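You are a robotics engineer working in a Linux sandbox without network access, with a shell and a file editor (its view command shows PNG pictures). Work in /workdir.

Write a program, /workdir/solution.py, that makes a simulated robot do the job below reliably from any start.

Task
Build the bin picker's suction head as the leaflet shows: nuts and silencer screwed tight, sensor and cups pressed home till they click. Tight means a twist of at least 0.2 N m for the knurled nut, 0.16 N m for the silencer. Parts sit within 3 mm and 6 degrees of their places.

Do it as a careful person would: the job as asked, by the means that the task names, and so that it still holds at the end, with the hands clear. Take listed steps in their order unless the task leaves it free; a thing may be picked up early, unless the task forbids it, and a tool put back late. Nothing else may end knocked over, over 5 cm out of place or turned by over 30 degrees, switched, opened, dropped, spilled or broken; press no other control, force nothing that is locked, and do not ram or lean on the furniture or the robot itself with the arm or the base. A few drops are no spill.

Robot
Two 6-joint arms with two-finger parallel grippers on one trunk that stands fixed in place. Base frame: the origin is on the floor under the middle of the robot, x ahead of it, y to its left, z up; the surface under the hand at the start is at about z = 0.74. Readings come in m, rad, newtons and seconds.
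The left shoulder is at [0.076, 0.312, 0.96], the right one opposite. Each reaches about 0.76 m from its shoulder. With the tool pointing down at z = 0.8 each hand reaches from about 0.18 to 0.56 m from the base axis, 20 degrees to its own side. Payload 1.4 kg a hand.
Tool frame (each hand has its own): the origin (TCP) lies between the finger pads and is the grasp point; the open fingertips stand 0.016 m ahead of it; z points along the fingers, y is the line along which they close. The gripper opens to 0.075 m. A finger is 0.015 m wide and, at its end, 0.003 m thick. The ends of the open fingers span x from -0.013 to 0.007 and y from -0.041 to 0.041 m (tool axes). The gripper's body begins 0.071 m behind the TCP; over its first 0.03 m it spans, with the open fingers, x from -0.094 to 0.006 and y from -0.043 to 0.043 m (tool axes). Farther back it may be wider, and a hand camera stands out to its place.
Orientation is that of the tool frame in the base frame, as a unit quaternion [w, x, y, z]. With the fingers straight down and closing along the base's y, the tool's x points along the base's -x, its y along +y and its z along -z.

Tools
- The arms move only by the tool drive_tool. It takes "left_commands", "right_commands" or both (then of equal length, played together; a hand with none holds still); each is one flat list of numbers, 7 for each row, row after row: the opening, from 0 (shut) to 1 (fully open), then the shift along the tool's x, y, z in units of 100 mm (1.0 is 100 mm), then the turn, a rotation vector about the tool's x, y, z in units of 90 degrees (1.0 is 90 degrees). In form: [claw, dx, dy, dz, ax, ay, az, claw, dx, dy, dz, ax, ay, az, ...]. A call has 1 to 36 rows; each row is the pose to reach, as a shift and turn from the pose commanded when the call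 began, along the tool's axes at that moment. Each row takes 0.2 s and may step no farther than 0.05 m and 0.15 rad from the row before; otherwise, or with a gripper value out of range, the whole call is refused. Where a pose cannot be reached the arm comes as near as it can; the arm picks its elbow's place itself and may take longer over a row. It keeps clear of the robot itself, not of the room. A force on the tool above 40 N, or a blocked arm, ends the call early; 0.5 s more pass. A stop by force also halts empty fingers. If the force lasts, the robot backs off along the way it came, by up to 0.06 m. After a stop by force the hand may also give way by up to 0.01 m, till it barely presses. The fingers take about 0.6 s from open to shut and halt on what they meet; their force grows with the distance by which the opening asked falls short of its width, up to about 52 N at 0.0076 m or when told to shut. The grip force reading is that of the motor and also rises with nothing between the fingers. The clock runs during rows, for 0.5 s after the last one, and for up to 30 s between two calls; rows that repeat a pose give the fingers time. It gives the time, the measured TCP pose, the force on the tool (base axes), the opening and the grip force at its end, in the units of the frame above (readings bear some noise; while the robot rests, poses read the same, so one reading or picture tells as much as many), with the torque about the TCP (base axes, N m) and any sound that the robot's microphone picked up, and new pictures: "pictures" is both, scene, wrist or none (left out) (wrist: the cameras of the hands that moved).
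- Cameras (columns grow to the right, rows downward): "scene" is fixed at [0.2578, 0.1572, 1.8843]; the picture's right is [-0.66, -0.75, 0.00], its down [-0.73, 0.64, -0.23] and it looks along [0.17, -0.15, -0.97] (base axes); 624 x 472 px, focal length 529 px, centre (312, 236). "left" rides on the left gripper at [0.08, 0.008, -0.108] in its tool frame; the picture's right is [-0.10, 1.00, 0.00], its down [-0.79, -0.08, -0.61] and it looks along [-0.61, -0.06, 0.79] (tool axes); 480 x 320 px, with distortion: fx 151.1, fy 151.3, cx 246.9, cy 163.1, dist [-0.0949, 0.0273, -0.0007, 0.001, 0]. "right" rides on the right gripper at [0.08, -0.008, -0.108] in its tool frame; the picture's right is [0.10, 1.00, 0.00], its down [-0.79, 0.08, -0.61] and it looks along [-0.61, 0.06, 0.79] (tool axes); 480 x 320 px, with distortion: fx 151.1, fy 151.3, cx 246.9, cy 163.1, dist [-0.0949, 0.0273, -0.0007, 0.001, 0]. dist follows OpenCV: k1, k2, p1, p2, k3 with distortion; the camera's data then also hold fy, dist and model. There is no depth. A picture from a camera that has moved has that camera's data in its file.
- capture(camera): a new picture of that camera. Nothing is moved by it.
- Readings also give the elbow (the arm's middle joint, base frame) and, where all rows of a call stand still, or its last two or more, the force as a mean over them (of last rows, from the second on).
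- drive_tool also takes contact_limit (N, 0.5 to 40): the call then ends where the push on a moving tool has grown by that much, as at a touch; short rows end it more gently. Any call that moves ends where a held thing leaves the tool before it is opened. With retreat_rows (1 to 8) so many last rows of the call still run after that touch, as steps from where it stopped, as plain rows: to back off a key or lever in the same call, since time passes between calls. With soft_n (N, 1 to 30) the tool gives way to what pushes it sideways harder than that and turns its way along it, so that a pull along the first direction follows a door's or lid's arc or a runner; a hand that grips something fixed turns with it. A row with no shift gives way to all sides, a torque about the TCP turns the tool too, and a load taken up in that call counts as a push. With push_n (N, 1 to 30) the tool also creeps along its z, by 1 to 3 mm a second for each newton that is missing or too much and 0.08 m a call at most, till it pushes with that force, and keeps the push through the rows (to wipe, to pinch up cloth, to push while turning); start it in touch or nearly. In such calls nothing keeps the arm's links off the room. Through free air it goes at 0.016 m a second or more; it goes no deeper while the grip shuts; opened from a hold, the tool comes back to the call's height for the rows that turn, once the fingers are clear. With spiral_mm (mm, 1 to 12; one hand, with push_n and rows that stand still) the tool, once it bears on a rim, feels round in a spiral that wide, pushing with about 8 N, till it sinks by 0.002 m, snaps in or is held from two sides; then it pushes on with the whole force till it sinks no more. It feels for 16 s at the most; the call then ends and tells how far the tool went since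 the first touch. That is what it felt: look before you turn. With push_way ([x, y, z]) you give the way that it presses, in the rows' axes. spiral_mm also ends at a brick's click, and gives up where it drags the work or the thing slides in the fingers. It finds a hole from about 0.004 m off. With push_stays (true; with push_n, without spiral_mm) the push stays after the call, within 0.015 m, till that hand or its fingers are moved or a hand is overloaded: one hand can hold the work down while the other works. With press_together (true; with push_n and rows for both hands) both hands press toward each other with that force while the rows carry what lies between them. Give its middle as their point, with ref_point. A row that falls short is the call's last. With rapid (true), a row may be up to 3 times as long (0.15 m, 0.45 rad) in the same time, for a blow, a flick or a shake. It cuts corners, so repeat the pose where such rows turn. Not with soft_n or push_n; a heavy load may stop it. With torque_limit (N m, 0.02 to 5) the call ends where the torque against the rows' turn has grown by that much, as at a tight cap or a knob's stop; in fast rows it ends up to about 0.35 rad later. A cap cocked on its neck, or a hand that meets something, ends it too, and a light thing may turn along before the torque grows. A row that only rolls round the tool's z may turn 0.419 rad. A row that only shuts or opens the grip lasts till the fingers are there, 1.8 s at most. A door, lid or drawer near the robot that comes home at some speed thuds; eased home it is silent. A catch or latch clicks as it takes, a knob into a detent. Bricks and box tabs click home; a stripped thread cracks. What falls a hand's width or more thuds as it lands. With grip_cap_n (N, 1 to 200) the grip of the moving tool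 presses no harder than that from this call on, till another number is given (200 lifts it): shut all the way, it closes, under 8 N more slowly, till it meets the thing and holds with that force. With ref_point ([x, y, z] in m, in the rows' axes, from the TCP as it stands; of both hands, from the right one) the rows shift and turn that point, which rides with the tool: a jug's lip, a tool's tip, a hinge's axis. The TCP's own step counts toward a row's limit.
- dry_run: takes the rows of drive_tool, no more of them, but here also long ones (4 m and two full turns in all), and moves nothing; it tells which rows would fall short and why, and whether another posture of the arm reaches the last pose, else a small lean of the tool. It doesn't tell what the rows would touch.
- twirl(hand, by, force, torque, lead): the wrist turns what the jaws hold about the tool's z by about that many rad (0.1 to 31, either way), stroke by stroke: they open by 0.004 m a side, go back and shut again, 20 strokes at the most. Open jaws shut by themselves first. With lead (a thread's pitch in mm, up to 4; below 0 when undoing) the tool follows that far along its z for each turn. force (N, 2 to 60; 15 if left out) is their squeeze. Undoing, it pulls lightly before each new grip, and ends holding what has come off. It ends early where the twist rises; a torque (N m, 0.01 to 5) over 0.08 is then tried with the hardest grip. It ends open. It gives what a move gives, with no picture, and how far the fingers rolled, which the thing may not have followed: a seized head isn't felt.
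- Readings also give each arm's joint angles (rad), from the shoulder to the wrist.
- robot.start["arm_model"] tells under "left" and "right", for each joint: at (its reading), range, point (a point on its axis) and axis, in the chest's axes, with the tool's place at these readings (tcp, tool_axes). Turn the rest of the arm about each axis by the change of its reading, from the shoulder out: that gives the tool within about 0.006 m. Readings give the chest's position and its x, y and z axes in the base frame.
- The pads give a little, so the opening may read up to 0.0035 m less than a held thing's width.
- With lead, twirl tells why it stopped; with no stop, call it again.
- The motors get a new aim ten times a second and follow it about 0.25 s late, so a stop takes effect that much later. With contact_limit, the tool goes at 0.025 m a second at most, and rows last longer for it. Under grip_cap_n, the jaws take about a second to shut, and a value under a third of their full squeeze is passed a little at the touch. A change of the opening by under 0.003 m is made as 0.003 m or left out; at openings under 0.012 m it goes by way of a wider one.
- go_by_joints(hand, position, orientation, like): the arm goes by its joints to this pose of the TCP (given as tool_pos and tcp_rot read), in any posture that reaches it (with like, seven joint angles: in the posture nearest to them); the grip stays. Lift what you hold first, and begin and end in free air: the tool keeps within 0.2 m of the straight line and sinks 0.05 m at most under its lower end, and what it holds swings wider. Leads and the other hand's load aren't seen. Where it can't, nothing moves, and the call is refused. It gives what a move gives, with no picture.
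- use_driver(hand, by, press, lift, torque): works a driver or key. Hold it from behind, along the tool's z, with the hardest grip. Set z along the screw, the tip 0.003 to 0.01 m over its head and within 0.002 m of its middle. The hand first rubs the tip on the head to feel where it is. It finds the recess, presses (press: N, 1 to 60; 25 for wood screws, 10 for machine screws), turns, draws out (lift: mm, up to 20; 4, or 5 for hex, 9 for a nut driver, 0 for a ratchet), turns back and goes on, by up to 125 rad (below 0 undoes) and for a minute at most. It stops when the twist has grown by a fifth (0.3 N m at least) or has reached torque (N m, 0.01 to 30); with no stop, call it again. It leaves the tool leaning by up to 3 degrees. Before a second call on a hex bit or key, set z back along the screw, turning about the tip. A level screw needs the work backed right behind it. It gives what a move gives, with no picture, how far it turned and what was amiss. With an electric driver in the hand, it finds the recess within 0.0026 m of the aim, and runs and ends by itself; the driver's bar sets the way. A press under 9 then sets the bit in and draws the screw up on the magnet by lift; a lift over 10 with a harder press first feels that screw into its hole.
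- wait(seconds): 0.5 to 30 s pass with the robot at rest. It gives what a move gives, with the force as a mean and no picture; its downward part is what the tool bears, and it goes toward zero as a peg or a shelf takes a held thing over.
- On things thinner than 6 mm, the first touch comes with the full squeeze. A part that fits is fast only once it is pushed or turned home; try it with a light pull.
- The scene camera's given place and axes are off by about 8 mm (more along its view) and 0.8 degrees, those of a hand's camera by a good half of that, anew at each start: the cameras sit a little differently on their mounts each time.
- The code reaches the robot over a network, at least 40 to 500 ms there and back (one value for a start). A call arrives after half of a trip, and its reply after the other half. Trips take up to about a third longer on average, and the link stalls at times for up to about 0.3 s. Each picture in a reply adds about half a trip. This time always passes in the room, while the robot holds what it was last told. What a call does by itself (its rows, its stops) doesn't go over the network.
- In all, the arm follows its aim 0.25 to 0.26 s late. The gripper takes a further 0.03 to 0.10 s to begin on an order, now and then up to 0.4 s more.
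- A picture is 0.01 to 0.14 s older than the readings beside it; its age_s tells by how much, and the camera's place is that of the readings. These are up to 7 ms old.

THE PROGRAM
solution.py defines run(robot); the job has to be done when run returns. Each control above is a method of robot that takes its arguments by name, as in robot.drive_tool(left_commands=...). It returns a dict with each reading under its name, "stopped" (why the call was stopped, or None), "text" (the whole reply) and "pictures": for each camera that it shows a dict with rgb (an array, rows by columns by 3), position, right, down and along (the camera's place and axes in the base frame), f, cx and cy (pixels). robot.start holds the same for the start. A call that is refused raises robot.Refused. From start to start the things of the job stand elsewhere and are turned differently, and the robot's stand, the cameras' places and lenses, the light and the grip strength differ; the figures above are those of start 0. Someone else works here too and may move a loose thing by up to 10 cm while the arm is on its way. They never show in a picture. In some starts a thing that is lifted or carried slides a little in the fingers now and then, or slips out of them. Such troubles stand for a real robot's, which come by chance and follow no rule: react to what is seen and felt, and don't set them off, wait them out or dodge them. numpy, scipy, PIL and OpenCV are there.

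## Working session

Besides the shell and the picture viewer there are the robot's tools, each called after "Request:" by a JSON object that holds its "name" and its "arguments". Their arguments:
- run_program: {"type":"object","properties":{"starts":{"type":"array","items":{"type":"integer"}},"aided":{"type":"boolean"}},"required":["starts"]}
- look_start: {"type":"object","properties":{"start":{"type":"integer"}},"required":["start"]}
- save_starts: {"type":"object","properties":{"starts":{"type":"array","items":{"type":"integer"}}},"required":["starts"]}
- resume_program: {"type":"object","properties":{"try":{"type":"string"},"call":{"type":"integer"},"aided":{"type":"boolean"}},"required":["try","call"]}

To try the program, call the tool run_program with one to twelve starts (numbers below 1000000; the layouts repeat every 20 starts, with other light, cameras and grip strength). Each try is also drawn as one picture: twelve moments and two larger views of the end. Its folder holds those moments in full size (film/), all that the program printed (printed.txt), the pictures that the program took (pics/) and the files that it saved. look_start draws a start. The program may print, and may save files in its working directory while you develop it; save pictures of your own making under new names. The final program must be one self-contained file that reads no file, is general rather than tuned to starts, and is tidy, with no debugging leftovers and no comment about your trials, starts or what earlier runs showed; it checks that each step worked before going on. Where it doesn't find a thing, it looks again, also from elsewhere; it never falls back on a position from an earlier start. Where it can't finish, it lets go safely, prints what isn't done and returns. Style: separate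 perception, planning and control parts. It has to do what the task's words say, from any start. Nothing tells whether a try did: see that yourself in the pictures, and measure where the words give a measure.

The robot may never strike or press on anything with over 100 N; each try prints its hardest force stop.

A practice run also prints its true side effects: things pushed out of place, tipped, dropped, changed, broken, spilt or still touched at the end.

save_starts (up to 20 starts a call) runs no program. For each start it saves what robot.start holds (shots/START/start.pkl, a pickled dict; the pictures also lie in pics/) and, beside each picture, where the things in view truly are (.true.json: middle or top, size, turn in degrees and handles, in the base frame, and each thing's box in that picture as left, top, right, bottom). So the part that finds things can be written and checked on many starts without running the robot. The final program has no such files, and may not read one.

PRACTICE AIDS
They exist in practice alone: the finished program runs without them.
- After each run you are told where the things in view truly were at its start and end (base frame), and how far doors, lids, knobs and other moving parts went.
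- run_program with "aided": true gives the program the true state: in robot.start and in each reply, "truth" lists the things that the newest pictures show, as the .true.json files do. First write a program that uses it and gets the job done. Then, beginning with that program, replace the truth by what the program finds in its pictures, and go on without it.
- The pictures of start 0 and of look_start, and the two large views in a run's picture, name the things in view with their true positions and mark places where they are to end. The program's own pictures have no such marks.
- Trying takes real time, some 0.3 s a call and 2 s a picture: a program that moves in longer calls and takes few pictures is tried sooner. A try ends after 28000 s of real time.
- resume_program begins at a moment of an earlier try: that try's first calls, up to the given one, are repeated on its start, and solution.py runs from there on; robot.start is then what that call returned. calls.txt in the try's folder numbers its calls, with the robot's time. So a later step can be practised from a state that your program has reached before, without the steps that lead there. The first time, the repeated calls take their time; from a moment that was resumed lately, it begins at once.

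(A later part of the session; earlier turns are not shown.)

Request:
{"name": "run_program", "arguments": {"starts": [120,121,122,123,124,125,126,127,128,129,130,131], "aided": true}}

```text
start 120: the program ran to its end; ended at 1136 s after 374 calls; force stops 0; side effects: none; picture: runs/041_start120/film.png
truly, at the start (base frame, m): filter cartridge middle [0.476, -0.18, 0.757], turned -90.0 degrees; filter cartridge middle [0.476, -0.264, 0.757], turned -90.0 degrees; filter cartridge middle [0.476, -0.306, 0.757], turned -90.0 degrees; filter cartridge middle [0.476, -0.39, 0.757], turned -90.0 degrees; ejector nozzle middle [0.476, -0.222, 0.764], turned -90.0 degrees; gasket middle [0.581, -0.305, 0.756], turned -90.0 degrees; cup plate middle [0.581, 0.405, 0.769], turned -90.0 degrees; knurled nut middle [0.474, 0.149, 0.748], turned -90.0 degrees; knurled nut middle [0.425, 0.202, 0.748], turned -63.0 degrees; silencer middle [0.431, -0.02, 0.758], turned -59.0 degrees; proximity sensor middle [0.476, -0.348, 0.766], turned -90.0 degrees; large suction cup middle [0.476, 0.478, 0.763], turned -90.0 degrees; small suction cup middle [0.476, 0.416, 0.763], turned -90.0 degrees; small suction cup middle [0.476, 0.292, 0.763], turned -90.0 degrees; large suction cup middle [0.476, 0.354, 0.763], turned -90.0 degrees
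truly, at the end (base frame, m): gasket middle [0.566, 0.05, 0.806], turned -90.0 degrees; cup plate middle [0.566, 0.05, 0.823], turned -90.0 degrees; knurled nut middle [0.566, -0.054, 0.832], turned -143.0 degrees; knurled nut middle [0.566, 0.154, 0.832], turned -74.0 degrees; silencer middle [0.566, 0.21, 0.822], turned -28.0 degrees; proximity sensor middle [0.566, -0.11, 0.81], turned -63.0 degrees; large suction cup middle [0.566, 0.11, 0.845], turned -155.0 degrees; small suction cup middle [0.566, 0.07, 0.845], turned -140.0 degrees; small suction cup middle [0.566, 0.03, 0.845], turned -117.0 degrees; large suction cup middle [0.566, -0.01, 0.845], turned -151.0 degrees
[76] Trying again, as the nut is not where it was.
[374] The suction head is built.

start 121: the program ran to its end; ended at 1288 s after 403 calls; force stops 0; side effects: none; picture: runs/041_start121/film.png
truly, at the start (base frame, m): filter cartridge middle [0.476, -0.18, 0.757], turned -90.0 degrees; filter cartridge middle [0.476, -0.264, 0.757], turned -90.0 degrees; filter cartridge middle [0.476, -0.306, 0.757], turned -90.0 degrees; filter cartridge middle [0.476, -0.39, 0.757], turned -90.0 degrees; ejector nozzle middle [0.476, -0.222, 0.764], turned -90.0 degrees; gasket middle [0.581, -0.305, 0.756], turned -90.0 degrees; cup plate middle [0.581, 0.405, 0.769], turned -90.0 degrees; knurled nut middle [0.405, 0.077, 0.748], turned -57.0 degrees; knurled nut middle [0.473, 0.224, 0.748], turned -53.0 degrees; silencer middle [0.372, -0.047, 0.758], turned -90.0 degrees; proximity sensor middle [0.476, -0.348, 0.766], turned -90.0 degrees; large suction cup middle [0.476, 0.478, 0.763], turned -90.0 degrees; small suction cup middle [0.476, 0.416, 0.763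], turned -90.0 degrees; small suction cup middle [0.476, 0.292, 0.763], turned -90.0 degrees; large suction cup middle [0.476, 0.354, 0.763], turned -90.0 degrees
truly, at the end (base frame, m): gasket middle [0.565, 0.05, 0.806], turned -90.0 degrees; cup plate middle [0.566, 0.05, 0.823], turned -90.0 degrees; knurled nut middle [0.566, -0.054, 0.832], turned -101.0 degrees; knurled nut middle [0.566, 0.154, 0.832], turned -83.0 degrees; silencer middle [0.566, 0.21, 0.822], turned -52.0 degrees; proximity sensor middle [0.566, -0.11, 0.81], turned -63.0 degrees; large suction cup middle [0.566, 0.11, 0.845], turned -153.0 degrees; small suction cup middle [0.566, 0.07, 0.845], turned -140.0 degrees; small suction cup middle [0.566, 0.03, 0.845], turned -117.0 degrees; large suction cup middle [0.566, -0.01, 0.845], turned -149.0 degrees
[32] Trying again, as the filter is not where it was.
[403] The suction head is built.

start 122: the program ran to its end; ended at 1204 s after 394 calls; force stops 0; side effects: none; picture: runs/041_start122/film.png
truly, at the start (base frame, m): filter cartridge middle [0.476, -0.18, 0.757], turned -90.0 degrees; filter cartridge middle [0.476, -0.264, 0.757], turned -90.0 degrees; filter cartridge middle [0.476, -0.306, 0.757], turned -90.0 degrees; filter cartridge middle [0.476, -0.39, 0.757], turned -90.0 degrees; ejector nozzle middle [0.476, -0.222, 0.764], turned -90.0 degrees; gasket middle [0.581, -0.305, 0.756], turned -90.0 degrees; cup plate middle [0.581, 0.405, 0.769], turned -90.0 degrees; knurled nut middle [0.438, 0.041, 0.748], turned -125.0 degrees; knurled nut middle [0.501, 0.127, 0.748], turned -125.0 degrees; silencer middle [0.492, -0.056, 0.758], turned -105.0 degrees; proximity sensor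 middle [0.476, -0.348, 0.766], turned -90.0 degrees; large suction cup middle [0.476, 0.478, 0.763], turned -90.0 degrees; small suction cup middle [0.476, 0.416, 0.763], turned -90.0 degrees; small suction cup middle [0.476, 0.292, 0.763], turned -90.0 degrees; large suction cup middle [0.476, 0.354, 0.763], turned -90.0 degrees
truly, at the end (base frame, m): gasket middle [0.566, 0.05, 0.806], turned -90.0 degrees; cup plate middle [0.566, 0.05, 0.823], turned -90.0 degrees; knurled nut middle [0.566, -0.054, 0.832], turned -168.0 degrees; knurled nut middle [0.566, 0.154, 0.832], turned -152.0 degrees; silencer middle [0.566, 0.21, 0.822], turned -76.0 degrees; proximity sensor middle [0.566, -0.11, 0.81], turned -63.0 degrees; large suction cup middle [0.566, 0.11, 0.845], turned -154.0 degrees; small suction cup middle [0.566, 0.07, 0.845], turned -141.0 degrees; small suction cup middle [0.566, 0.03, 0.845], turned -117.0 degrees; large suction cup middle [0.566, -0.01, 0.845], turned -149.0 degrees
[394] The suction head is built.

start 123: the program ran to its end; ended at 1221 s after 375 calls; force stops 0; side effects: none; picture: runs/041_start123/film.png
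truly, at the start (base frame, m): filter cartridge middle [0.476, -0.18, 0.757], turned -90.0 degrees; filter cartridge middle [0.476, -0.264, 0.757], turned -90.0 degrees; filter cartridge middle [0.476, -0.306, 0.757], turned -90.0 degrees; filter cartridge middle [0.476, -0.39, 0.757], turned -90.0 degrees; ejector nozzle middle [0.476, -0.222, 0.764], turned -90.0 degrees; gasket middle [0.581, -0.305, 0.756], turned -90.0 degrees; cup plate middle [0.581, 0.405, 0.769], turned -90.0 degrees; knurled nut middle [0.497, 0.025, 0.748], turned -95.0 degrees; knurled nut middle [0.429, 0.217, 0.748], turned -124.0 degrees; silencer middle [0.499, -0.111, 0.758], turned -87.0 degrees; proximity sensor middle [0.476, -0.348, 0.766], turned -90.0 degrees; large suction cup middle [0.476, 0.478, 0.763], turned -90.0 degrees; small suction cup middle [0.476, 0.416, 0.763], turned -90.0 degrees; small suction cup middle [0.476, 0.292, 0.763], turned -90.0 degrees; large suction cup middle [0.476, 0.354, 0.763], turned -90.0 degrees
truly, at the end (base frame, m): gasket middle [0.565, 0.049, 0.806], turned -90.0 degrees; cup plate middle [0.565, 0.05, 0.823], turned -90.0 degrees; knurled nut middle [0.566, -0.054, 0.832], turned -103.0 degrees; knurled nut middle [0.566, 0.154, 0.832], turned -149.0 degrees; silencer middle [0.566, 0.21, 0.822], turned -54.0 degrees; proximity sensor middle [0.566, -0.11, 0.81], turned -62.0 degrees; large suction cup middle [0.565, 0.11, 0.845], turned -154.0 degrees; small suction cup middle [0.565, 0.07, 0.845], turned -141.0 degrees; small suction cup middle [0.565, 0.03, 0.845], turned -117.0 degrees; large suction cup middle [0.565, -0.01, 0.845], turned -150.0 degrees
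[375] The suction head is built.

start 124: the program ran to its end; ended at 1124 s after 283 calls; force stops 0; side effects: none; picture: runs/041_start124/film.png
truly, at the start (base frame, m): filter cartridge middle [0.476, -0.18, 0.757], turned -90.0 degrees; filter cartridge middle [0.476, -0.264, 0.757], turned -90.0 degrees; filter cartridge middle [0.476, -0.306, 0.757], turned -90.0 degrees; filter cartridge middle [0.476, -0.391, 0.757], turned -93.0 degrees; ejector nozzle middle [0.476, -0.222, 0.764], turned -90.0 degrees; gasket middle [0.581, -0.305, 0.756], turned -90.0 degrees; cup plate middle [0.581, 0.405, 0.769], turned -90.0 degrees; knurled nut middle [0.457, 0.079, 0.748], turned -65.0 degrees; knurled nut middle [0.43, 0.186, 0.748], turned -112.0 degrees; silencer middle [0.503, -0.053, 0.758], turned -94.0 degrees; proximity sensor middle [0.476, -0.348, 0.766], turned -90.0 degrees; large suction cup middle [0.476, 0.478, 0.763], turned -90.0 degrees; small suction cup middle [0.476, 0.416, 0.763], turned -90.0 degrees; small suction cup middle [0.476, 0.292, 0.763], turned -90.0 degrees; large suction cup middle [0.476, 0.354, 0.763], turned -90.0 degrees
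truly, at the end (base frame, m): filter cartridge middle [0.565, 0.069, 0.814], turned -23.0 degrees; filter cartridge middle [0.565, -0.011, 0.801], turned -52.0 degrees; ejector nozzle middle [0.566, 0.21, 0.808], turned -48.0 degrees; gasket middle [0.566, 0.05, 0.819], turned -91.0 degrees; cup plate middle [0.581, 0.405, 0.769], turned -90.0 degrees; knurled nut middle [0.457, 0.079, 0.748], turned -65.0 degrees; knurled nut middle [0.43, 0.186, 0.748], turned -112.0 degrees; silencer middle [0.503, -0.053, 0.758], turned -94.0 degrees; proximity sensor middle [0.476, -0.348, 0.766], turned -90.0 degrees; large suction cup middle [0.476, 0.478, 0.763], turned -90.0 degrees; small suction cup middle [0.476, 0.416, 0.763], turned -90.0 degrees; small suction cup middle [0.476, 0.292, 0.763], turned -90.0 degrees; large suction cup middle [0.476, 0.354, 0.763], turned -90.0 degrees
[69] Trying again, as the gasket does not sit in its place.
[90] Trying again, as the gasket cannot be found.
[114] Trying again, as the gasket cannot be found.
[138] Trying again, as the gasket cannot be found.
[162] Trying again, as the gasket cannot be found.
[186] Trying again, as the gasket cannot be found.
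[210] Trying again, as the gasket cannot be found.
[234] Trying again, as the gasket cannot be found.
[258] Trying again, as the gasket cannot be found.
[282] Stopped, as the gasket cannot be found.
[283] Not done: gasket at 0 mm along the manifold, plate at 0 mm along the manifold, nut at 104 mm along the manifold, nut at -104 mm along the manifold, silencer at 160 mm along the manifold, sensor at -160 mm along the manifold, small cup at -20 mm along the manifold, small cup at 20 mm along the manifold, large cup at -60 mm along the manifold, large cup at 60 mm along the manifold

start 125: the program ran to its end; ended at 1249 s after 411 calls; force stops 0; side effects: none; picture: runs/041_start125/film.png
truly, at the start (base frame, m): filter cartridge middle [0.476, -0.18, 0.757], turned -90.0 degrees; filter cartridge middle [0.476, -0.264, 0.757], turned -90.0 degrees; filter cartridge middle [0.476, -0.306, 0.757], turned -90.0 degrees; filter cartridge middle [0.476, -0.39, 0.757], turned -90.0 degrees; ejector nozzle middle [0.476, -0.222, 0.764], turned -90.0 degrees; gasket middle [0.581, -0.305, 0.756], turned -90.0 degrees; cup plate middle [0.581, 0.405, 0.769], turned -90.0 degrees; knurled nut middle [0.416, 0.11, 0.748], turned -90.0 degrees; knurled nut middle [0.608, 0.207, 0.748], turned -110.0 degrees; silencer middle [0.61, -0.136, 0.758], turned -76.0 degrees; proximity sensor middle [0.476, -0.348, 0.766], turned -90.0 degrees; large suction cup middle [0.476, 0.478, 0.763], turned -90.0 degrees; small suction cup middle [0.476, 0.416, 0.763], turned -90.0 degrees; small suction cup middle [0.476, 0.292, 0.763], turned -90.0 degrees; large suction cup middle [0.476, 0.354, 0.763], turned -90.0 degrees
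truly, at the end (base frame, m): gasket middle [0.565, 0.049, 0.806], turned -90.0 degrees; cup plate middle [0.565, 0.049, 0.823], turned -90.0 degrees; knurled nut middle [0.566, -0.054, 0.832], turned -135.0 degrees; knurled nut middle [0.566, 0.154, 0.832], turned -176.0 degrees; silencer middle [0.566, 0.21, 0.822], turned 11.0 degrees; proximity sensor middle [0.566, -0.11, 0.81], turned -63.0 degrees; large suction cup middle [0.566, 0.109, 0.845], turned -154.0 degrees; small suction cup middle [0.565, 0.069, 0.845], turned -140.0 degrees; small suction cup middle [0.565, 0.029, 0.845], turned -117.0 degrees; large suction cup middle [0.565, -0.011, 0.845], turned -148.0 degrees
[411] The suction head is built.

start 126: the program ran to its end; ended at 1958 s after 532 calls; force stops 0; side effects: none; picture: runs/041_start126/film.png
truly, at the start (base frame, m): filter cartridge middle [0.476, -0.18, 0.757], turned -90.0 degrees; filter cartridge middle [0.475, -0.265, 0.757], turned -87.0 degrees; filter cartridge middle [0.476, -0.306, 0.757], turned -90.0 degrees; filter cartridge middle [0.476, -0.39, 0.757], turned -90.0 degrees; ejector nozzle middle [0.476, -0.222, 0.764], turned -90.0 degrees; gasket middle [0.581, -0.305, 0.756], turned -90.0 degrees; cup plate middle [0.581, 0.405, 0.769], turned -90.0 degrees; knurled nut middle [0.451, 0.041, 0.748], turned -56.0 degrees; knurled nut middle [0.5, 0.148, 0.748], turned -81.0 degrees; silencer middle [0.347, 0.009, 0.758], turned -109.0 degrees; proximity sensor middle [0.476, -0.348, 0.766], turned -90.0 degrees; large suction cup middle [0.476, 0.478, 0.763], turned -90.0 degrees; small suction cup middle [0.476, 0.416, 0.763], turned -90.0 degrees; small suction cup middle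 [0.476, 0.292, 0.763], turned -90.0 degrees; large suction cup middle [0.476, 0.354, 0.763], turned -90.0 degrees
truly, at the end (base frame, m): gasket middle [0.565, 0.049, 0.806], turned -90.0 degrees; cup plate middle [0.566, 0.049, 0.823], turned -90.0 degrees; knurled nut middle [0.566, -0.054, 0.832], turned -96.0 degrees; knurled nut middle [0.566, 0.154, 0.832], turned -100.0 degrees; silencer middle [0.566, 0.21, 0.822], turned -87.0 degrees; proximity sensor middle [0.5, -0.349, 0.757], turned -99.0 degrees; large suction cup middle [0.476, 0.478, 0.763], turned -90.0 degrees; small suction cup middle [0.476, 0.416, 0.763], turned -90.0 degrees; small suction cup middle [0.476, 0.292, 0.763], turned -90.0 degrees; large suction cup middle [0.476, 0.354, 0.763], turned -90.0 degrees
[59] Trying again, as the right arm was stopped: stopped in row 9 (right hand): the held thing left the tool; the commanded pose is now the measured one.
[326] Trying again, as the right arm was stopped: stopped in row 6 (right hand): the held thing left the tool; the commanded pose is now the measured one.
[340] Trying again, as the sensor cannot be found.
[363] Trying again, as the sensor cannot be found.
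[387] Trying again, as the sensor cannot be found.
[411] Trying again, as the sensor cannot be found.
[435] Trying again, as the sensor cannot be found.
[459] Trying again, as the sensor cannot be found.
[483] Trying again, as the sensor cannot be found.
[507] Trying again, as the sensor cannot be found.
[531] Stopped, as the sensor cannot be found.
[532] Not done: sensor at -160 mm along the manifold, small cup at -20 mm along the manifold, small cup at 20 mm along the manifold, large cup at -60 mm along the manifold, large cup at 60 mm along the manifold

start 127: the program ran to its end; ended at 1216 s after 414 calls; force stops 0; side effects: none; picture: runs/041_start127/film.png
truly, at the start (base frame, m): filter cartridge middle [0.476, -0.18, 0.757], turned -90.0 degrees; filter cartridge middle [0.476, -0.264, 0.757], turned -90.0 degrees; filter cartridge middle [0.476, -0.306, 0.757], turned -90.0 degrees; filter cartridge middle [0.476, -0.39, 0.757], turned -90.0 degrees; ejector nozzle middle [0.476, -0.222, 0.764], turned -90.0 degrees; gasket middle [0.581, -0.305, 0.756], turned -90.0 degrees; cup plate middle [0.581, 0.405, 0.769], turned -90.0 degrees; knurled nut middle [0.461, 0.092, 0.748], turned -106.0 degrees; knurled nut middle [0.526, 0.187, 0.748], turned -82.0 degrees; silencer middle [0.428, -0.113, 0.758], turned -94.0 degrees; proximity sensor middle [0.476, -0.348, 0.766], turned -90.0 degrees; large suction cup middle [0.476, 0.478, 0.763], turned -90.0 degrees; small suction cup middle [0.476, 0.416, 0.763], turned -90.0 degrees; small suction cup middle [0.476, 0.292, 0.763], turned -90.0 degrees; large suction cup middle [0.476, 0.354, 0.763], turned -90.0 degrees
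truly, at the end (base frame, m): gasket middle [0.565, 0.05, 0.806], turned -90.0 degrees; cup plate middle [0.567, 0.05, 0.823], turned -90.0 degrees; knurled nut middle [0.566, -0.054, 0.832], turned -151.0 degrees; knurled nut middle [0.566, 0.154, 0.832], turned -118.0 degrees; silencer middle [0.566, 0.21, 0.822], turned -56.0 degrees; proximity sensor middle [0.566, -0.11, 0.81], turned -63.0 degrees; large suction cup middle [0.566, 0.11, 0.845], turned -154.0 degrees; small suction cup middle [0.567, 0.07, 0.845], turned -141.0 degrees; small suction cup middle [0.567, 0.03, 0.845], turned -117.0 degrees; large suction cup middle [0.567, -0.01, 0.845], turned -150.0 degrees
[414] The suction head is built.

start 128: the program ran to its end; ended at 1213 s after 386 calls; force stops 0; side effects: none; picture: runs/041_start128/film.png
truly, at the start (base frame, m): filter cartridge middle [0.476, -0.18, 0.757], turned -90.0 degrees; filter cartridge middle [0.476, -0.264, 0.757], turned -90.0 degrees; filter cartridge middle [0.476, -0.306, 0.757], turned -90.0 degrees; filter cartridge middle [0.476, -0.39, 0.757], turned -90.0 degrees; ejector nozzle middle [0.476, -0.222, 0.764], turned -90.0 degrees; gasket middle [0.585, -0.306, 0.756], turned -90.0 degrees; cup plate middle [0.581, 0.405, 0.769], turned -90.0 degrees; knurled nut middle [0.395, 0.089, 0.748], turned -62.0 degrees; knurled nut middle [0.477, 0.095, 0.748], turned -121.0 degrees; silencer middle [0.419, -0.017, 0.758], turned -109.0 degrees; proximity sensor middle [0.476, -0.348, 0.766], turned -90.0 degrees; large suction cup middle [0.476, 0.478, 0.763], turned -90.0 degrees; small suction cup middle [0.476, 0.416, 0.763], turned -90.0 degrees; small suction cup middle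 [0.476, 0.292, 0.763], turned -90.0 degrees; large suction cup middle [0.476, 0.354, 0.763], turned -90.0 degrees
truly, at the end (base frame, m): gasket middle [0.565, 0.049, 0.806], turned -90.0 degrees; cup plate middle [0.565, 0.05, 0.823], turned -90.0 degrees; knurled nut middle [0.566, -0.054, 0.832], turned -111.0 degrees; knurled nut middle [0.566, 0.154, 0.832], turned -133.0 degrees; silencer middle [0.566, 0.21, 0.822], turned -78.0 degrees; proximity sensor middle [0.566, -0.11, 0.81], turned -61.0 degrees; large suction cup middle [0.565, 0.11, 0.845], turned -154.0 degrees; small suction cup middle [0.565, 0.07, 0.845], turned -141.0 degrees; small suction cup middle [0.565, 0.03, 0.845], turned -117.0 degrees; large suction cup middle [0.565, -0.01, 0.845], turned -149.0 degrees
[340] Trying again, as the right arm was stopped: stopped in row 5 (right hand): the held thing left the tool; the commanded pose is now the measured one.
[386] The suction head is built.

start 129: the program ran to its end; ended at 1145 s after 370 calls; force stops 0; side effects: none; picture: runs/041_start129/film.png
truly, at the start (base frame, m): filter cartridge middle [0.476, -0.18, 0.757], turned -90.0 degrees; filter cartridge middle [0.476, -0.264, 0.757], turned -90.0 degrees; filter cartridge middle [0.476, -0.306, 0.757], turned -90.0 degrees; filter cartridge middle [0.476, -0.39, 0.757], turned -90.0 degrees; ejector nozzle middle [0.476, -0.222, 0.764], turned -90.0 degrees; gasket middle [0.581, -0.305, 0.756], turned -90.0 degrees; cup plate middle [0.581, 0.405, 0.769], turned -90.0 degrees; knurled nut middle [0.493, 0.021, 0.748], turned -53.0 degrees; knurled nut middle [0.51, 0.213, 0.748], turned -99.0 degrees; silencer middle [0.383, -0.015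, 0.758], turned -112.0 degrees; proximity sensor middle [0.476, -0.348, 0.766], turned -90.0 degrees; large suction cup middle [0.476, 0.478, 0.763], turned -90.0 degrees; small suction cup middle [0.476, 0.416, 0.763], turned -90.0 degrees; small suction cup middle [0.476, 0.292, 0.763], turned -90.0 degrees; large suction cup middle [0.476, 0.354, 0.763], turned -90.0 degrees
truly, at the end (base frame, m): gasket middle [0.565, 0.05, 0.806], turned -90.0 degrees; cup plate middle [0.565, 0.051, 0.823], turned -90.0 degrees; knurled nut middle [0.566, -0.054, 0.832], turned -71.0 degrees; knurled nut middle [0.566, 0.154, 0.832], turned -126.0 degrees; silencer middle [0.566, 0.21, 0.822], turned -77.0 degrees; proximity sensor middle [0.566, -0.11, 0.81], turned -63.0 degrees; large suction cup middle [0.565, 0.111, 0.845], turned -154.0 degrees; small suction cup middle [0.565, 0.071, 0.845], turned -141.0 degrees; small suction cup middle [0.565, 0.031, 0.845], turned -117.0 degrees; large suction cup middle [0.565, -0.009, 0.845], turned -149.0 degrees
[370] The suction head is built.

start 130: the program ran to its end; ended at 1132 s after 365 calls; force stops 0; side effects: none; picture: runs/041_start130/film.png
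truly, at the start (base frame, m): filter cartridge middle [0.476, -0.18, 0.757], turned -90.0 degrees; filter cartridge middle [0.476, -0.264, 0.757], turned -90.0 degrees; filter cartridge middle [0.476, -0.306, 0.757], turned -90.0 degrees; filter cartridge middle [0.476, -0.39, 0.757], turned -90.0 degrees; ejector nozzle middle [0.476, -0.222, 0.764], turned -90.0 degrees; gasket middle [0.581, -0.305, 0.756], turned -90.0 degrees; cup plate middle [0.581, 0.405, 0.769], turned -90.0 degrees; knurled nut middle [0.41, 0.049, 0.748], turned -75.0 degrees; knurled nut middle [0.492, 0.157, 0.748], turned -123.0 degrees; silencer middle [0.478, -0.027, 0.758], turned -58.0 degrees; proximity sensor middle [0.476, -0.348, 0.766], turned -90.0 degrees; large suction cup middle [0.476, 0.478, 0.763], turned -90.0 degrees; small suction cup middle [0.476, 0.416, 0.763], turned -90.0 degrees; small suction cup middle [0.476, 0.292, 0.763], turned -90.0 degrees; large suction cup middle [0.476, 0.354, 0.763], turned -90.0 degrees
truly, at the end (base frame, m): gasket middle [0.565, 0.049, 0.806], turned -90.0 degrees; cup plate middle [0.565, 0.049, 0.823], turned -90.0 degrees; knurled nut middle [0.566, -0.054, 0.832], turned -118.0 degrees; knurled nut middle [0.566, 0.154, 0.832], turned -144.0 degrees; silencer middle [0.566, 0.21, 0.822], turned -30.0 degrees; proximity sensor middle [0.566, -0.11, 0.81], turned -62.0 degrees; large suction cup middle [0.566, 0.109, 0.845], turned -154.0 degrees; small suction cup middle [0.566, 0.069, 0.845], turned -141.0 degrees; small suction cup middle [0.565, 0.029, 0.845], turned -117.0 degrees; large suction cup middle [0.565, -0.011, 0.845], turned -149.0 degrees
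[365] The suction head is built.

start 131: the program ran to its end; ended at 1229 s after 379 calls; force stops 0; side effects: none; picture: runs/041_start131/film.png
truly, at the start (base frame, m): filter cartridge middle [0.476, -0.18, 0.757], turned -90.0 degrees; filter cartridge middle [0.476, -0.264, 0.757], turned -90.0 degrees; filter cartridge middle [0.476, -0.306, 0.757], turned -90.0 degrees; filter cartridge middle [0.476, -0.39, 0.757], turned -90.0 degrees; ejector nozzle middle [0.476, -0.222, 0.764], turned -90.0 degrees; gasket middle [0.581, -0.305, 0.756], turned -90.0 degrees; cup plate middle [0.581, 0.405, 0.769], turned -90.0 degrees; knurled nut middle [0.444, 0.072, 0.748], turned -70.0 degrees; knurled nut middle [0.383, 0.099, 0.748], turned -64.0 degrees; silencer middle [0.428, -0.005, 0.758], turned -125.0 degrees; proximity sensor middle [0.476, -0.348, 0.766], turned -90.0 degrees; large suction cup middle [0.476, 0.478, 0.763], turned -90.0 degrees; small suction cup middle [0.476, 0.416, 0.763], turned -90.0 degrees; small suction cup middle [0.476, 0.292, 0.763], turned -90.0 degrees; large suction cup middle [0.476, 0.354, 0.763], turned -90.0 degrees
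truly, at the end (base frame, m): gasket middle [0.566, 0.05, 0.806], turned -90.0 degrees; cup plate middle [0.566, 0.049, 0.823], turned -90.0 degrees; knurled nut middle [0.566, -0.054, 0.832], turned -110.0 degrees; knurled nut middle [0.566, 0.154, 0.832], turned -72.0 degrees; silencer middle [0.566, 0.21, 0.822], turned -96.0 degrees; proximity sensor middle [0.566, -0.11, 0.81], turned -63.0 degrees; large suction cup middle [0.566, 0.109, 0.845], turned -154.0 degrees; small suction cup middle [0.566, 0.069, 0.845], turned -141.0 degrees; small suction cup middle [0.566, 0.029, 0.845], turned -117.0 degrees; large suction cup middle [0.566, -0.011, 0.845], turned -149.0 degrees
[379] The suction head is built.
```

```bash
cd /workdir; grep -n "########\|!!!!" runs/041_start124/dev.txt | head -14; sed -n '/fit (.filter., 20)/,/fit (.filter., -20)/p' runs/041_start124/dev.txt | cut -c1-210; echo; sed -n '/fit (.gasket/,/recover/p' runs/041_start124/dev.txt | cut -c1-210 | head -30
```

```text
9:######## fit ('nozzle', 160) call 13 t=64 cpu=27 real=136
27:######## fit ('filter', 60) call 24 t=95 cpu=29 real=193
44:######## fit ('filter', 20) call 34 t=125 cpu=31 real=249
56:######## fit ('filter', -20) call 41 t=149 cpu=34 real=290
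69:######## fit ('filter', -60) call 49 t=173 cpu=35 real=334
85:######## fit ('gasket', 0) call 59 t=200 cpu=38 real=384
102:!!!! [69] Trying again, as the gasket does not sit in its place.
103:######## recover (array([567.3, 53.7, 804.0]),) call 69 t=231 cpu=41 real=451
125:!!!! [90] Trying again, as the gasket cannot be found.
126:######## recover (None,) call 90 t=322 cpu=73 real=608
151:!!!! [114] Trying again, as the gasket cannot be found.
152:######## recover (None,) call 114 t=425 cpu=108 real=761
177:!!!! [138] Trying again, as the gasket cannot be found.
178:######## recover (None,) call 138 t=524 cpu=139 real=906
######## fit ('filter', 20) call 34 t=125 cpu=31 real=249
---- pick filter [479.9 -261.5 744.0] r c=1.9 ln=39 h=5>[36]
[35] r move q=0.88 sur=[0.7 2.3 -1.0] filter:0.76 w=30.7 F=[-0.3 -0.3 0.9] Mz=0.02 off=[1.8 3.0 -3.1] [0.5 0.1 -0.1] TRUE=[ 476 -264  757] 0/-90 e-t=[-0.1 -1.6 -0.1]
[36] r settle q=0.79 sur=[0.2 1.3 -0.0] filter:0.52 w=30.7 F=[0.5 0.6 1.8] Mz=0.00 off=[-0.1 -0.4 -0.7] [0.0 0.0 -0.2] TRUE=[ 476 -264  757] 0/-90 e-t=[-0.2 -1.4 0.2]
[37] r pick q=0.82 sur=[0.5 0.0 -0.2] filter:0.50 w=16.6 F=[-0.3 0.2 1.0] Mz=0.00 TRUE=[ 476 -265  757] 0/-90 e-t=[-0.1 -0.4 0.3]
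[38] r move q=0.96 sur=[-1.0 1.3 0.1]  w=16.6 F=[2.7 2.1 0.1] Mz=-0.04 off=[-3.3 -1.4 -6.8] [-0.6 0.5 0.1] TRUE=[561  67 830] 1/-59 e-t=[1.0 0.9 0.1]
      load q=0.67 moved=[-0.0 0.0 -0.2] [-0.0 0.0 -0.0] foot=[563.5 72.1 816.9] rv=[-0.4 0.7 31.7] e-t=[0.9 1.0 -0.1]
[39] r settle q=0.94 sur=[0.2 0.2 0.7]  w=16.6 F=[-3.5 -2.1 -0.2] Mz=-0.02 off=[-0.8 -0.0 1.9] [-0.0 -0.0 -0.0] TRUE=[564  69 825] 0/-59 e-t=[0.7 0.5 -0.1]
      load q=0.69 moved=[-0.1 0.1 0.1] [-0.0 0.0 -0.0] foot=[566.3 73.8 812.0] rv=[-0.0 -0.0 31.6] e-t=[0.6 0.6 -0.0]
[40] r enter q=0.96 sur=[0.7 -0.2 0.6]  w=16.6 F=[-2.3 -1.7 -0.3] Mz=0.04 off=[0.3 0.4 -4.7] [-0.1 0.0 0.1] TRUE=[565  69 810] 0/-59 e-t=[0.8 0.8 0.3]
      load q=0.74 moved=[-0.1 0.1 -0.0] [-0.0 0.0 0.0] foot=[567.4 74.1 797.3] rv=[-0.1 0.1 31.7] e-t=[0.8 0.9 0.3]
[41] r release q=0.90 sur=[-0.2 -0.0 -0.3] filter:0.78 w=26.7 F=[0.0 0.4 -1.0] Mz=0.05 off=[0.4 0.3 5.9] [0.2 -0.4 -0.1] TRUE=[565  69 801] 0/-59 e-t=[0.6 0.5 -0.2]
######## fit ('filter', -20) call 41 t=149 cpu=34 real=290

######## fit ('gasket', 0) call 59 t=200 cpu=38 real=384
---- pick gasket [584.9 -302.3 754.0] r c=1.1 ln=43 h=1>
[60] r move q=0.95 sur=[2.2 -0.2 -0.6] gasket:0.96 w=34.7 F=[-6.7 0.2 0.4] Mz=0.04 off=[2.5 0.1 -1.6] [0.6 -0.3 -0.1] TRUE=[ 581 -305  756] 0/-90 e-t=[-0.2 -2.7 0.1]
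[61] r settle q=1.00 sur=[0.6 1.7 -0.4] gasket:0.91 w=34.7 F=[-0.4 0.5 0.9] Mz=-0.02 off=[0.1 1.2 0.6] [0.1 0.4 0.3] TRUE=[ 581 -305  756] 0/-90 e-t=[-0.1 -2.8 -0.1]
[62] r pick q=0.95 sur=[0.1 -0.9 -0.0] gasket:0.91 w=17.7 F=[-2.1 0.1 0.8] Mz=-0.04 TRUE=[ 581 -304  756] 0/-90 e-t=[-0.0 -3.5 -0.1]
[63] r move q=0.64 sur=[0.8 -0.2 2.0]  w=17.7 F=[-1.9 -2.7 -1.1] Mz=0.02 off=[2.5 0.9 5.1] [0.2 -1.4 0.7] TRUE=[569  51 861] 1/-89 e-t=[-0.7 -0.5 0.2]
      load q=0.91 moved=[0.4 0.0 -0.1] [0.1 1.2 0.3] foot=[570.5 54.8 859.2] rv=[0.3 -0.3 1.5] e-t=[-0.3 -0.5 0.2]
[64] r settle q=0.72 sur=[-0.2 0.4 0.1]  w=17.7 F=[-0.9 -1.7 -0.8] Mz=0.04 off=[-1.1 0.3 -2.3] [-0.3 -0.0 0.4] TRUE=[564  50 840] 1/-90 e-t=[0.4 -0.2 -0.3]
      load q=0.86 moved=[0.1 0.0 -0.1] [-0.1 0.3 0.0] foot=[566.3 54.1 837.7] rv=[-0.4 0.2 0.9] e-t=[0.5 -0.2 -0.3]
[65] r enter q=0.68 sur=[0.7 -0.6 -0.0]  w=17.7 F=[3.2 3.1 0.7] Mz=0.05 off=[-0.3 -0.9 -6.6] [-0.3 0.6 0.1] TRUE=[565  49 827] 1/-90 e-t=[0.1 -0.4 0.3]
      load q=0.86 moved=[-0.1 -0.0 -0.1] [0.0 -0.9 0.1] foot=[566.7 52.8 825.2] rv=[-0.2 -0.3 0.6] e-t=[-0.1 -0.4 0.2]
[66] r enter q=0.78 sur=[-0.0 -0.1 0.6]  w=17.7 F=[0.9 -0.1 1.0] Mz=0.12 off=[-0.3 -0.6 -2.4] [-0.4 0.0 -0.0] TRUE=[565  49 824] 1/-90 e-t=[0.1 -0.2 -0.4]
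      load q=0.82 moved=[-0.3 0.0 0.1] [0.0 -0.0 0.1] foot=[566.7 53.0 821.7] rv=[-0.4 -0.0 0.5] e-t=[-0.1 -0.2 -0.3]
[67] r settle q=0.79 sur=[-0.6 0.1 -0.6]  w=17.7 F=[-2.3 -1.8 -0.5] Mz=0.00 off=[-0.5 -0.2 -0.6] [-0.1 0.2 0.1] TRUE=[565  50 820] 0/-90 e-t=[-0.1 -0.7 -0.1]
      load q=0.82 moved=[-0.3 0.0 0.1] [-0.1 -0.2 -0.1] foot=[566.4 53.6 818.0] rv=[-0.1 -0.0 0.5] e-t=[-0.4 -0.7 -0.0]
[68] r release q=-1.00 sur=[0.0 0.0 0.0] gasket:-1.00 w=27.6 F=[1.2 -0.7 -6.4] Mz=0.04 off=[-0.8 1.9 -22.7] [1.0 1.9 -0.1] TRUE=[565  51 820] 2/-90 e-t=[0.5 -1.5 -14.0]
[69] r check_seat q=0.79 sur=[0.7 -1.1 -3.3] gasket:0.23 w=29.4 F=[-1.6 -1.9 -8.6] Mz=0.01 off=[1.2 -0.8 -36.1] [0.3 1.3 -0.8] TRUE=[565  51 821] 2/-90 e-t=[0.5 -1.5 -15.0]
!!!! [69] Trying again, as the gasket does not sit in its place.
######## recover (array([567.3, 53.7, 804.0]),) call 69 t=231 cpu=41 real=451
```

```bash
cd /workdir; grep -B7 -A6 "!!!! \[59\]\|!!!! \[326\]" runs/041_start126/dev.txt | cut -c1-230; echo ======; grep -B7 -A8 "!!!! \[340\]" runs/041_start128/dev.txt | cut -c1-230; echo =====; grep -B5 -A8 "!!!! \[32\]" runs/041_start121/dev.txt | cut -c1-230
```

```text
---- pick gasket [582.5 -305.9 754.0] r c=1.5 ln=48 h=0>
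[55] r move q=0.72 sur=[1.1 -2.2 0.4] gasket:0.92 w=34.7 F=[0.4 -0.4 0.5] Mz=0.00 off=[-0.4 -2.2 -1.8] [0.2 -0.1 0.1] TRUE=[ 581 -305  756] 0/-90 e-t=[-0.6 -2.4 -0.0]
[56] r settle q=1.00 sur=[-0.5 0.5 0.3] gasket:0.89 w=34.7 F=[0.6 -0.2 0.6] Mz=0.02 off=[3.3 0.7 2.5] [0.1 -0.3 0.0] TRUE=[ 581 -305  756] 0/-90 e-t=[-1.2 -2.4 -0.1]
[57] r settle q=0.96 sur=[0.1 0.9 -0.6] gasket:0.78 w=34.7 F=[3.9 0.7 -3.4] Mz=-0.01 off=[-0.7 0.9 -1.2] [0.0 0.2 -0.0] TRUE=[ 581 -305  756] 0/-90 e-t=[-1.3 -2.4 -0.1]
[58] r pick q=1.00 sur=[-0.0 -0.0 0.6] gasket:0.87 w=17.5 F=[-0.7 0.2 -0.1] Mz=-0.03 TRUE=[ 581 -305  756] 0/-90 e-t=[-1.2 -2.4 0.1]
[59] r move w=0.0 F=[2.6 -0.7 -1.7] Mz=0.11 off=[17.9 -317.4 14.0] [-0.1 -0.9 0.3] STOP stopped in row 9 (right hand): the held thing left the tool; the commanded pose is now the measured one
      TEXT ['heard: thud', 'stopped in row 9 (right hand): the held thing left the tool; the commanded pose is now the measured one']
!!!! [59] Trying again, as the right arm was stopped: stopped in row 9 (right hand): the held thing left the tool; the commanded pose is now the measured one.
######## recover (None,) call 59 t=212 cpu=28 real=386
[60] r move q=0.64 sur=[-0.5 1.7 3.4]  w=74.9 F=[0.5 0.3 -0.2] Mz=0.01 off=[-0.8 1.9 12.9] [-0.8 0.2 -0.3]
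######## fit ('gasket', 0) call 60 t=215 cpu=30 real=392
---- pick gasket [573.9 -311.8 754.0] r c=1.5 ln=48 h=1>
[61] r move q=0.80 sur=[0.4 -0.6 -0.1] gasket:0.94 w=35.1 F=[0.6 0.8 0.5] Mz=0.02 off=[-1.0 -1.2 -1.5] [0.1 -0.3 0.3] TRUE=[ 571 -309  756] 0/-90 e-t=[-0.5 -3.0 0.1]
[62] r settle q=0.93 sur=[-0.2 -0.3 0.1] gasket:0.92 w=35.1 F=[-1.5 -0.6 1.0] Mz=0.02 off=[0.9 -0.0 1.6] [-0.0 0.4 -0.2] TRUE=[ 571 -309  756] 0/-90 e-t=[-0.9 -3.0 0.0]
--
---- pick sensor [478.8 -349.5 744.0] r c=0.8 ln=24 h=-7>[20]
[322] l move w=40.2 F=[1.2 0.6 -0.4] Mz=0.05 off=[0.2 -0.3 0.7] [-0.0 -0.4 0.3]
[323] r move q=0.84 sur=[0.4 0.6 -0.7] sensor:0.86 w=30.8 F=[0.3 0.0 0.9] Mz=-0.04 off=[0.0 1.2 -2.2] [0.1 -0.2 0.0] TRUE=[ 476 -348  766] 0/-90 e-t=[-1.1 -0.7 -0.1]
[324] r settle q=0.97 sur=[0.1 0.1 -0.1] sensor:0.83 w=30.8 F=[-2.1 -0.6 1.4] Mz=-0.03 off=[-0.5 0.2 -1.6] [0.1 -0.1 0.0] TRUE=[ 476 -348  766] 0/-90 e-t=[-1.2 -0.7 -0.1]
[325] r pick q=0.97 sur=[-0.3 0.0 0.2] sensor:0.62 w=16.8 F=[-2.4 0.1 0.7] Mz=0.01 TRUE=[ 476 -348  766] 0/-90 e-t=[-1.3 -0.7 -0.2]
[326] r move w=0.0 F=[-0.2 -0.1 1.1] Mz=0.02 off=[-86.8 -236.8 -39.4] [0.0 -0.3 -27.5] STOP stopped in row 6 (right hand): the held thing left the tool; the commanded pose is now the measured one
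      TEXT ['stopped in row 6 (right hand): the held thing left the tool; the commanded pose is now the measured one']
!!!! [326] Trying again, as the right arm was stopped: stopped in row 6 (right hand): the held thing left the tool; the commanded pose is now the measured one.
######## recover (None,) call 326 t=1114 cpu=49 real=1944
[327] r move q=0.75 sur=[-0.5 -1.0 -2.0]  w=74.9 F=[0.2 -0.3 -0.7] Mz=-0.01 off=[-0.6 -1.1 5.1] [0.5 -0.4 0.2]
[328] r move q=0.73 sur=[1.6 0.1 0.2]  w=74.9 F=[-2.7 -0.1 -1.3] Mz=-0.05 off=[1.0 -0.1 3.2] [0.2 0.2 -0.2]
[329] r move q=0.76 sur=[0.2 0.8 -2.1]  w=74.9 F=[1.4 -0.8 0.8] Mz=0.00 off=[-0.0 0.6 -0.8] [0.2 -0.3 -0.0]
[330] r move q=0.68 sur=[1.2 0.6 -1.4]  w=74.9 F=[-7.1 -2.2 -2.7] Mz=0.05 off=[0.0 2.1 0.5] [0.5 0.2 0.3]
[331] r move q=0.93 sur=[-2.3 -0.1 0.9]  w=74.9 F=[9.0 2.5 3.2] Mz=-0.01 off=[-2.8 1.0 3.4] [0.9 -1.2 0.1]
======
[335] l move w=40.3 F=[0.1 0.1 0.6] Mz=0.05 off=[-0.4 0.3 -0.3] [-0.1 0.0 0.1]
[336] r move q=0.87 sur=[0.4 2.1 0.5] sensor:0.85 w=31.0 F=[-0.3 0.1 0.5] Mz=0.00 off=[0.3 2.0 -1.0] [0.0 -0.1 0.1] TRUE=[ 476 -348  766] 0/-90 e-t=[-1.0 0.1 0.1]
[337] r settle q=0.96 sur=[-0.1 1.1 0.3] sensor:0.68 w=31.0 F=[0.2 -0.1 0.1] Mz=-0.02 off=[-2.3 1.7 -2.0] [-0.2 0.1 -0.1] TRUE=[ 476 -348  766] 0/-90 e-t=[-1.0 0.3 0.1]
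[338] r settle q=0.97 sur=[-0.2 -0.2 0.1] sensor:0.79 w=31.0 F=[-0.6 -0.2 0.1] Mz=-0.03 off=[0.5 0.9 0.6] [0.1 0.2 0.0] TRUE=[ 476 -348  766] 0/-90 e-t=[-1.0 0.3 0.2]
[339] r pick q=0.98 sur=[0.4 -0.5 -0.3] sensor:0.56 w=16.6 F=[-0.7 0.2 -0.5] Mz=-0.02 TRUE=[ 476 -348  766] 1/-90 e-t=[-1.1 0.5 0.2]
[340] r move w=0.0 F=[1.8 -0.1 0.4] Mz=-0.01 off=[-87.8 -235.0 -30.9] [0.2 -1.0 -26.9] STOP stopped in row 5 (right hand): the held thing left the tool; the commanded pose is now the measured one
      TEXT ['stopped in row 5 (right hand): the held thing left the tool; the commanded pose is now the measured one']
!!!! [340] Trying again, as the right arm was stopped: stopped in row 5 (right hand): the held thing left the tool; the commanded pose is now the measured one.
######## recover (None,) call 340 t=1056 cpu=46 real=1792
[341] r move q=0.80 sur=[0.4 -0.8 -0.1]  w=74.9 F=[-0.5 0.1 -0.5] Mz=0.00 off=[-0.0 -0.4 8.2] [0.7 0.0 -0.1]
######## fit ('sensor', -160) call 341 t=1059 cpu=47 real=1796
---- pick sensor [476.7 -349.8 744.0] r c=0.9 ln=27 h=-7>[20]
[342] r move q=0.88 sur=[0.2 -0.3 -0.0] sensor:0.82 w=31.0 F=[-1.5 0.2 0.2] Mz=-0.03 off=[0.8 -0.4 2.8] [-0.1 0.2 0.2] TRUE=[ 476 -348  766] 0/-88 e-t=[-1.0 0.0 -0.1]
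[343] r settle q=0.97 sur=[0.3 -1.0 -0.0] sensor:0.53 w=31.0 F=[0.4 0.7 1.0] Mz=0.00 off=[-0.7 -1.3 0.3] [-0.2 0.3 0.0] TRUE=[ 476 -348  766] 0/-88 e-t=[-1.1 0.1 -0.2]
[344] r pick q=0.97 sur=[-0.4 1.0 0.4] sensor:0.64 w=16.6 F=[-0.9 0.5 1.2] Mz=-0.03 TRUE=[ 475 -348  766] 1/-88 e-t=[-0.2 -0.1 -0.1]
[345] r move q=0.75 sur=[0.8 -0.4 -0.2]  w=16.6 F=[-2.4 -0.9 -1.5] Mz=-0.05 off=[0.9 -2.0 2.3] [0.1 -0.0 -0.2] TRUE=[ 566 -112  849] 1/-61 e-t=[0.4 -0.5 -0.6]
=====
######## fit ('filter', 20) call 30 t=108 cpu=22 real=192
---- pick filter [476.2 -269.8 744.0] r c=2.5 ln=45 h=4>[36]
[31] l move w=26.7 F=[-1.1 -0.2 -0.4] Mz=0.02 off=[0.1 0.1 0.9] [-0.3 0.0 -0.1]
[32] r move q=-1.00 sur=[0.0 0.0 0.0] filter:-1.00 w=31.2 F=[2.5 0.1 -0.7] Mz=0.01 off=[-1.4 0.6 -0.8] [0.2 0.5 0.0] TRUE=[ 476 -264  757] 0/-90 e-t=[-0.5 -1.8 0.0]
[32] r move q=-1.00 sur=[0.0 0.0 0.0] filter:-1.00 w=31.2 F=[2.5 0.1 -0.7] Mz=0.01 off=[-1.4 0.6 -0.8] [0.2 0.5 0.0] TRUE=[ 476 -264  757] 0/-90 e-t=[-0.5 -1.8 0.0]
!!!! [32] Trying again, as the filter is not where it was.
######## recover (array([476.2, -269.8, 744.0]),) call 32 t=118 cpu=24 real=206
[33] r move q=0.77 sur=[-0.0 -1.1 0.2]  w=74.6 F=[-1.7 -0.3 -0.5] Mz=0.03 off=[-0.9 -1.2 1.5] [-0.1 -0.2 -0.1]
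######## fit ('filter', 20) call 33 t=122 cpu=25 real=213
---- pick filter [476.2 -269.0 744.0] r c=2.5 ln=45 h=4>[36]
[34] r move q=0.88 sur=[-4.1 -1.4 3.1] filter:0.70 w=30.5 F=[3.3 -0.2 -0.7] Mz=-0.03 off=[-4.5 -1.1 1.5] [0.0 0.6 -0.5] TRUE=[ 476 -264  757] 0/-90 e-t=[-0.3 -1.0 0.2]
[35] r settle q=0.81 sur=[-0.5 -1.3 0.2] filter:0.65 w=30.5 F=[-4.0 0.1 2.0] Mz=-0.03 off=[0.8 -0.6 0.8] [0.1 -0.1 0.4] TRUE=[ 476 -264  757] 0/-90 e-t=[-0.4 -0.9 0.4]
[36] r pick q=0.83 sur=[-0.5 0.0 0.1] filter:0.80 w=16.7 F=[0.3 -0.2 0.1] Mz=0.00 TRUE=[ 476 -264  757] 1/-90 e-t=[-0.4 -0.9 0.4]
[37] r move q=0.92 sur=[-2.5 1.9 -4.0]  w=16.7 F=[0.0 -0.1 1.0] Mz=-0.03 off=[-1.7 0.8 -4.4] [-0.9 -0.3 0.1] TRUE=[563  69 833] 2/-59 e-t=[0.8 0.9 -0.4]
```

```bash
cd /workdir; cat dev/replay.py | head -60; ls runs/041_start124/pics | head -80 | tr '\n' ' '
```

```text
import sys,glob,pickle,cv2,numpy as np,types
sys.path.insert(0,'/workdir/dev')
from core import *
np.set_printoptions(suppress=True,linewidth=220,formatter={"float":lambda x:f"{x:.1f}"},legacy="1.25")
class Run:
    def __init__(s,d):
        s.d=d if d.startswith('/') else '/workdir/runs/'+d
        s.LOG,s.LOOKS=pickle.load(open(s.d+'/log.pkl','rb'))[:2]
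        s.n0=s.LOG[0][1].get('n0',0);s.files={}
        for cam in('left','right','scene'):
            fs=sorted(glob.glob(f'{s.d}/pics/*_{cam}.png'),key=lambda f:int(f.split('/')[-1].split('_')[0]))
            cs=[i+s.n0 for i,l in enumerate(s.LOG) if cam in l[2].get('pictures',{})]
            for c,f in zip(cs[::-1],fs[::-1]): s.files[c,cam]=f
    def reply(s,call): return s.LOG[call-s.n0][2]
    def picture(s,call,cam):
        return dict(s.reply(call)['pictures'][cam],rgb=cv2.imread(s.files[call,cam])[...,::-1].copy())
    def rec(s,call): return [r for r in s.LOOKS if r['call']==call][-1]
    def scene(s,r,key='true'):
        b=Bench();b.things=[Thing(k,T) for k,T,h in r['things']]
        for i,(t,(k,T,h)) in enumerate(zip(b.things,r['things'])):
            t.fitted=h
            if 'stances' in r: t.lay(r['stances'][i],t.T)
            if key=='true': t.T=r['after'][i]
        h=Hand.__new__(Hand);h.side=r['side'];h.picture=s.picture(r['call'],r['side'])
        h.mount,h.gain,h.width,h.grip,h.read,h.lag=[r[k] for k in('mount','gain','width','grip','read','lag')]
        h.grip=r.get('grip2',h.grip) if key=='true' else h.grip
        h.load=None if r['load'] is None else b.things[r['load']]
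        h.drift=types.SimpleNamespace(looks=[0,0,0],learn=lambda*a:None);h.put(r.get(key,r['pred']))
        return b,h,{b.things[i]:d for i,d in r['loose'].items()}
def overlay(view,things,scale=3,box=None,others=()):
    im=np.clip(view.image,0,255).astype(np.uint8)[...,::-1]
    im=cv2.resize(im,None,fx=scale,fy=scale,interpolation=cv2.INTER_CUBIC)
    e=Edges(view,things,others);o,sh=e.seek(1.5)
    for p,a,b in zip(e.pixels,o,sh):
        cv2.circle(im,tuple(np.round((p+0.5)*scale*16-8).astype(int)),16,(0,255,0) if b>5 and abs(a)<0.8 else(255,0,255),-1,cv2.LINE_AA,4)
    if 'dist' in view.picture: im=im[::-1,::-1]
    if box: im=im[box[1]*scale:box[3]*scale,box[0]*scale:box[2]*scale]
    return np.ascontiguousarray(im)
def grid(ims,cols,out='/workdir/v/c.png'):
    ims=list(ims)
    while len(ims)%cols: ims.append(ims[0]*0)
    cv2.imwrite(out,np.vstack([np.hstack(ims[i:i+cols]) for i in range(0,len(ims),cols)]))
def show(run,calls,cols=2,scale=2,box=None,draw=True):
    ims=[]
    for c in calls:
        b,h,l=run.scene(run.rec(c));v=h.view((0,)*6)
        if h.load: v.riders=v.riders[:1]
        im=overlay(v,b.things if draw else [],scale,box);cv2.putText(im,str(c),(3,14),0,0.5,(0,255,255),1);ims.append(im)
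    grid(ims,cols)
if __name__=='__main__':
    show(Run(sys.argv[1]),[abs(int(a)) for a in sys.argv[5:]],int(sys.argv[2]),int(sys.argv[3]),eval(sys.argv[4]),not sys.argv[5].startswith('-'))
000_left.json 000_left.png 000_right.json 000_right.png 000_scene.json 000_scene.png 001_left.json 001_left.png 002_right.json 002_right.png 004_left.json 004_left.png 005_left.json 005_left.png 008_right.json 008_right.png 010_right.json 010_right.png 013_left.json 013_left.png 016_right.json 016_right.png 019_left.json 019_left.png 020_left.json 020_left.png 022_left.json 022_left.png 023_left.json 023_left.png 024_left.json 024_left.png 025_left.json 025_left.png 027_left.json 027_left.png 029_left.json 029_left.png 030_left.json 030_left.png 031_left.json 031_left.png 033_left.json 033_left.png 034_left.json 034_left.png 037_right.json 037_right.png 038_right.json 038_right.png 040_right.json 040_right.png 041_right.json 041_right.png 043_right.json 043_right.png 044_right.json 044_right.png 045_right.json 045_right.png 046_right.json 046_right.png 048_right.json 048_right.png 049_right.json 049_right.png 051_right.json 051_right.png 052_right.json 052_right.png 053_right.json 053_right.png 055_right.json 055_right.png 056_right.json 056_right.png 057_right.json 057_right.png 059_right.json 059_right.png 
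```

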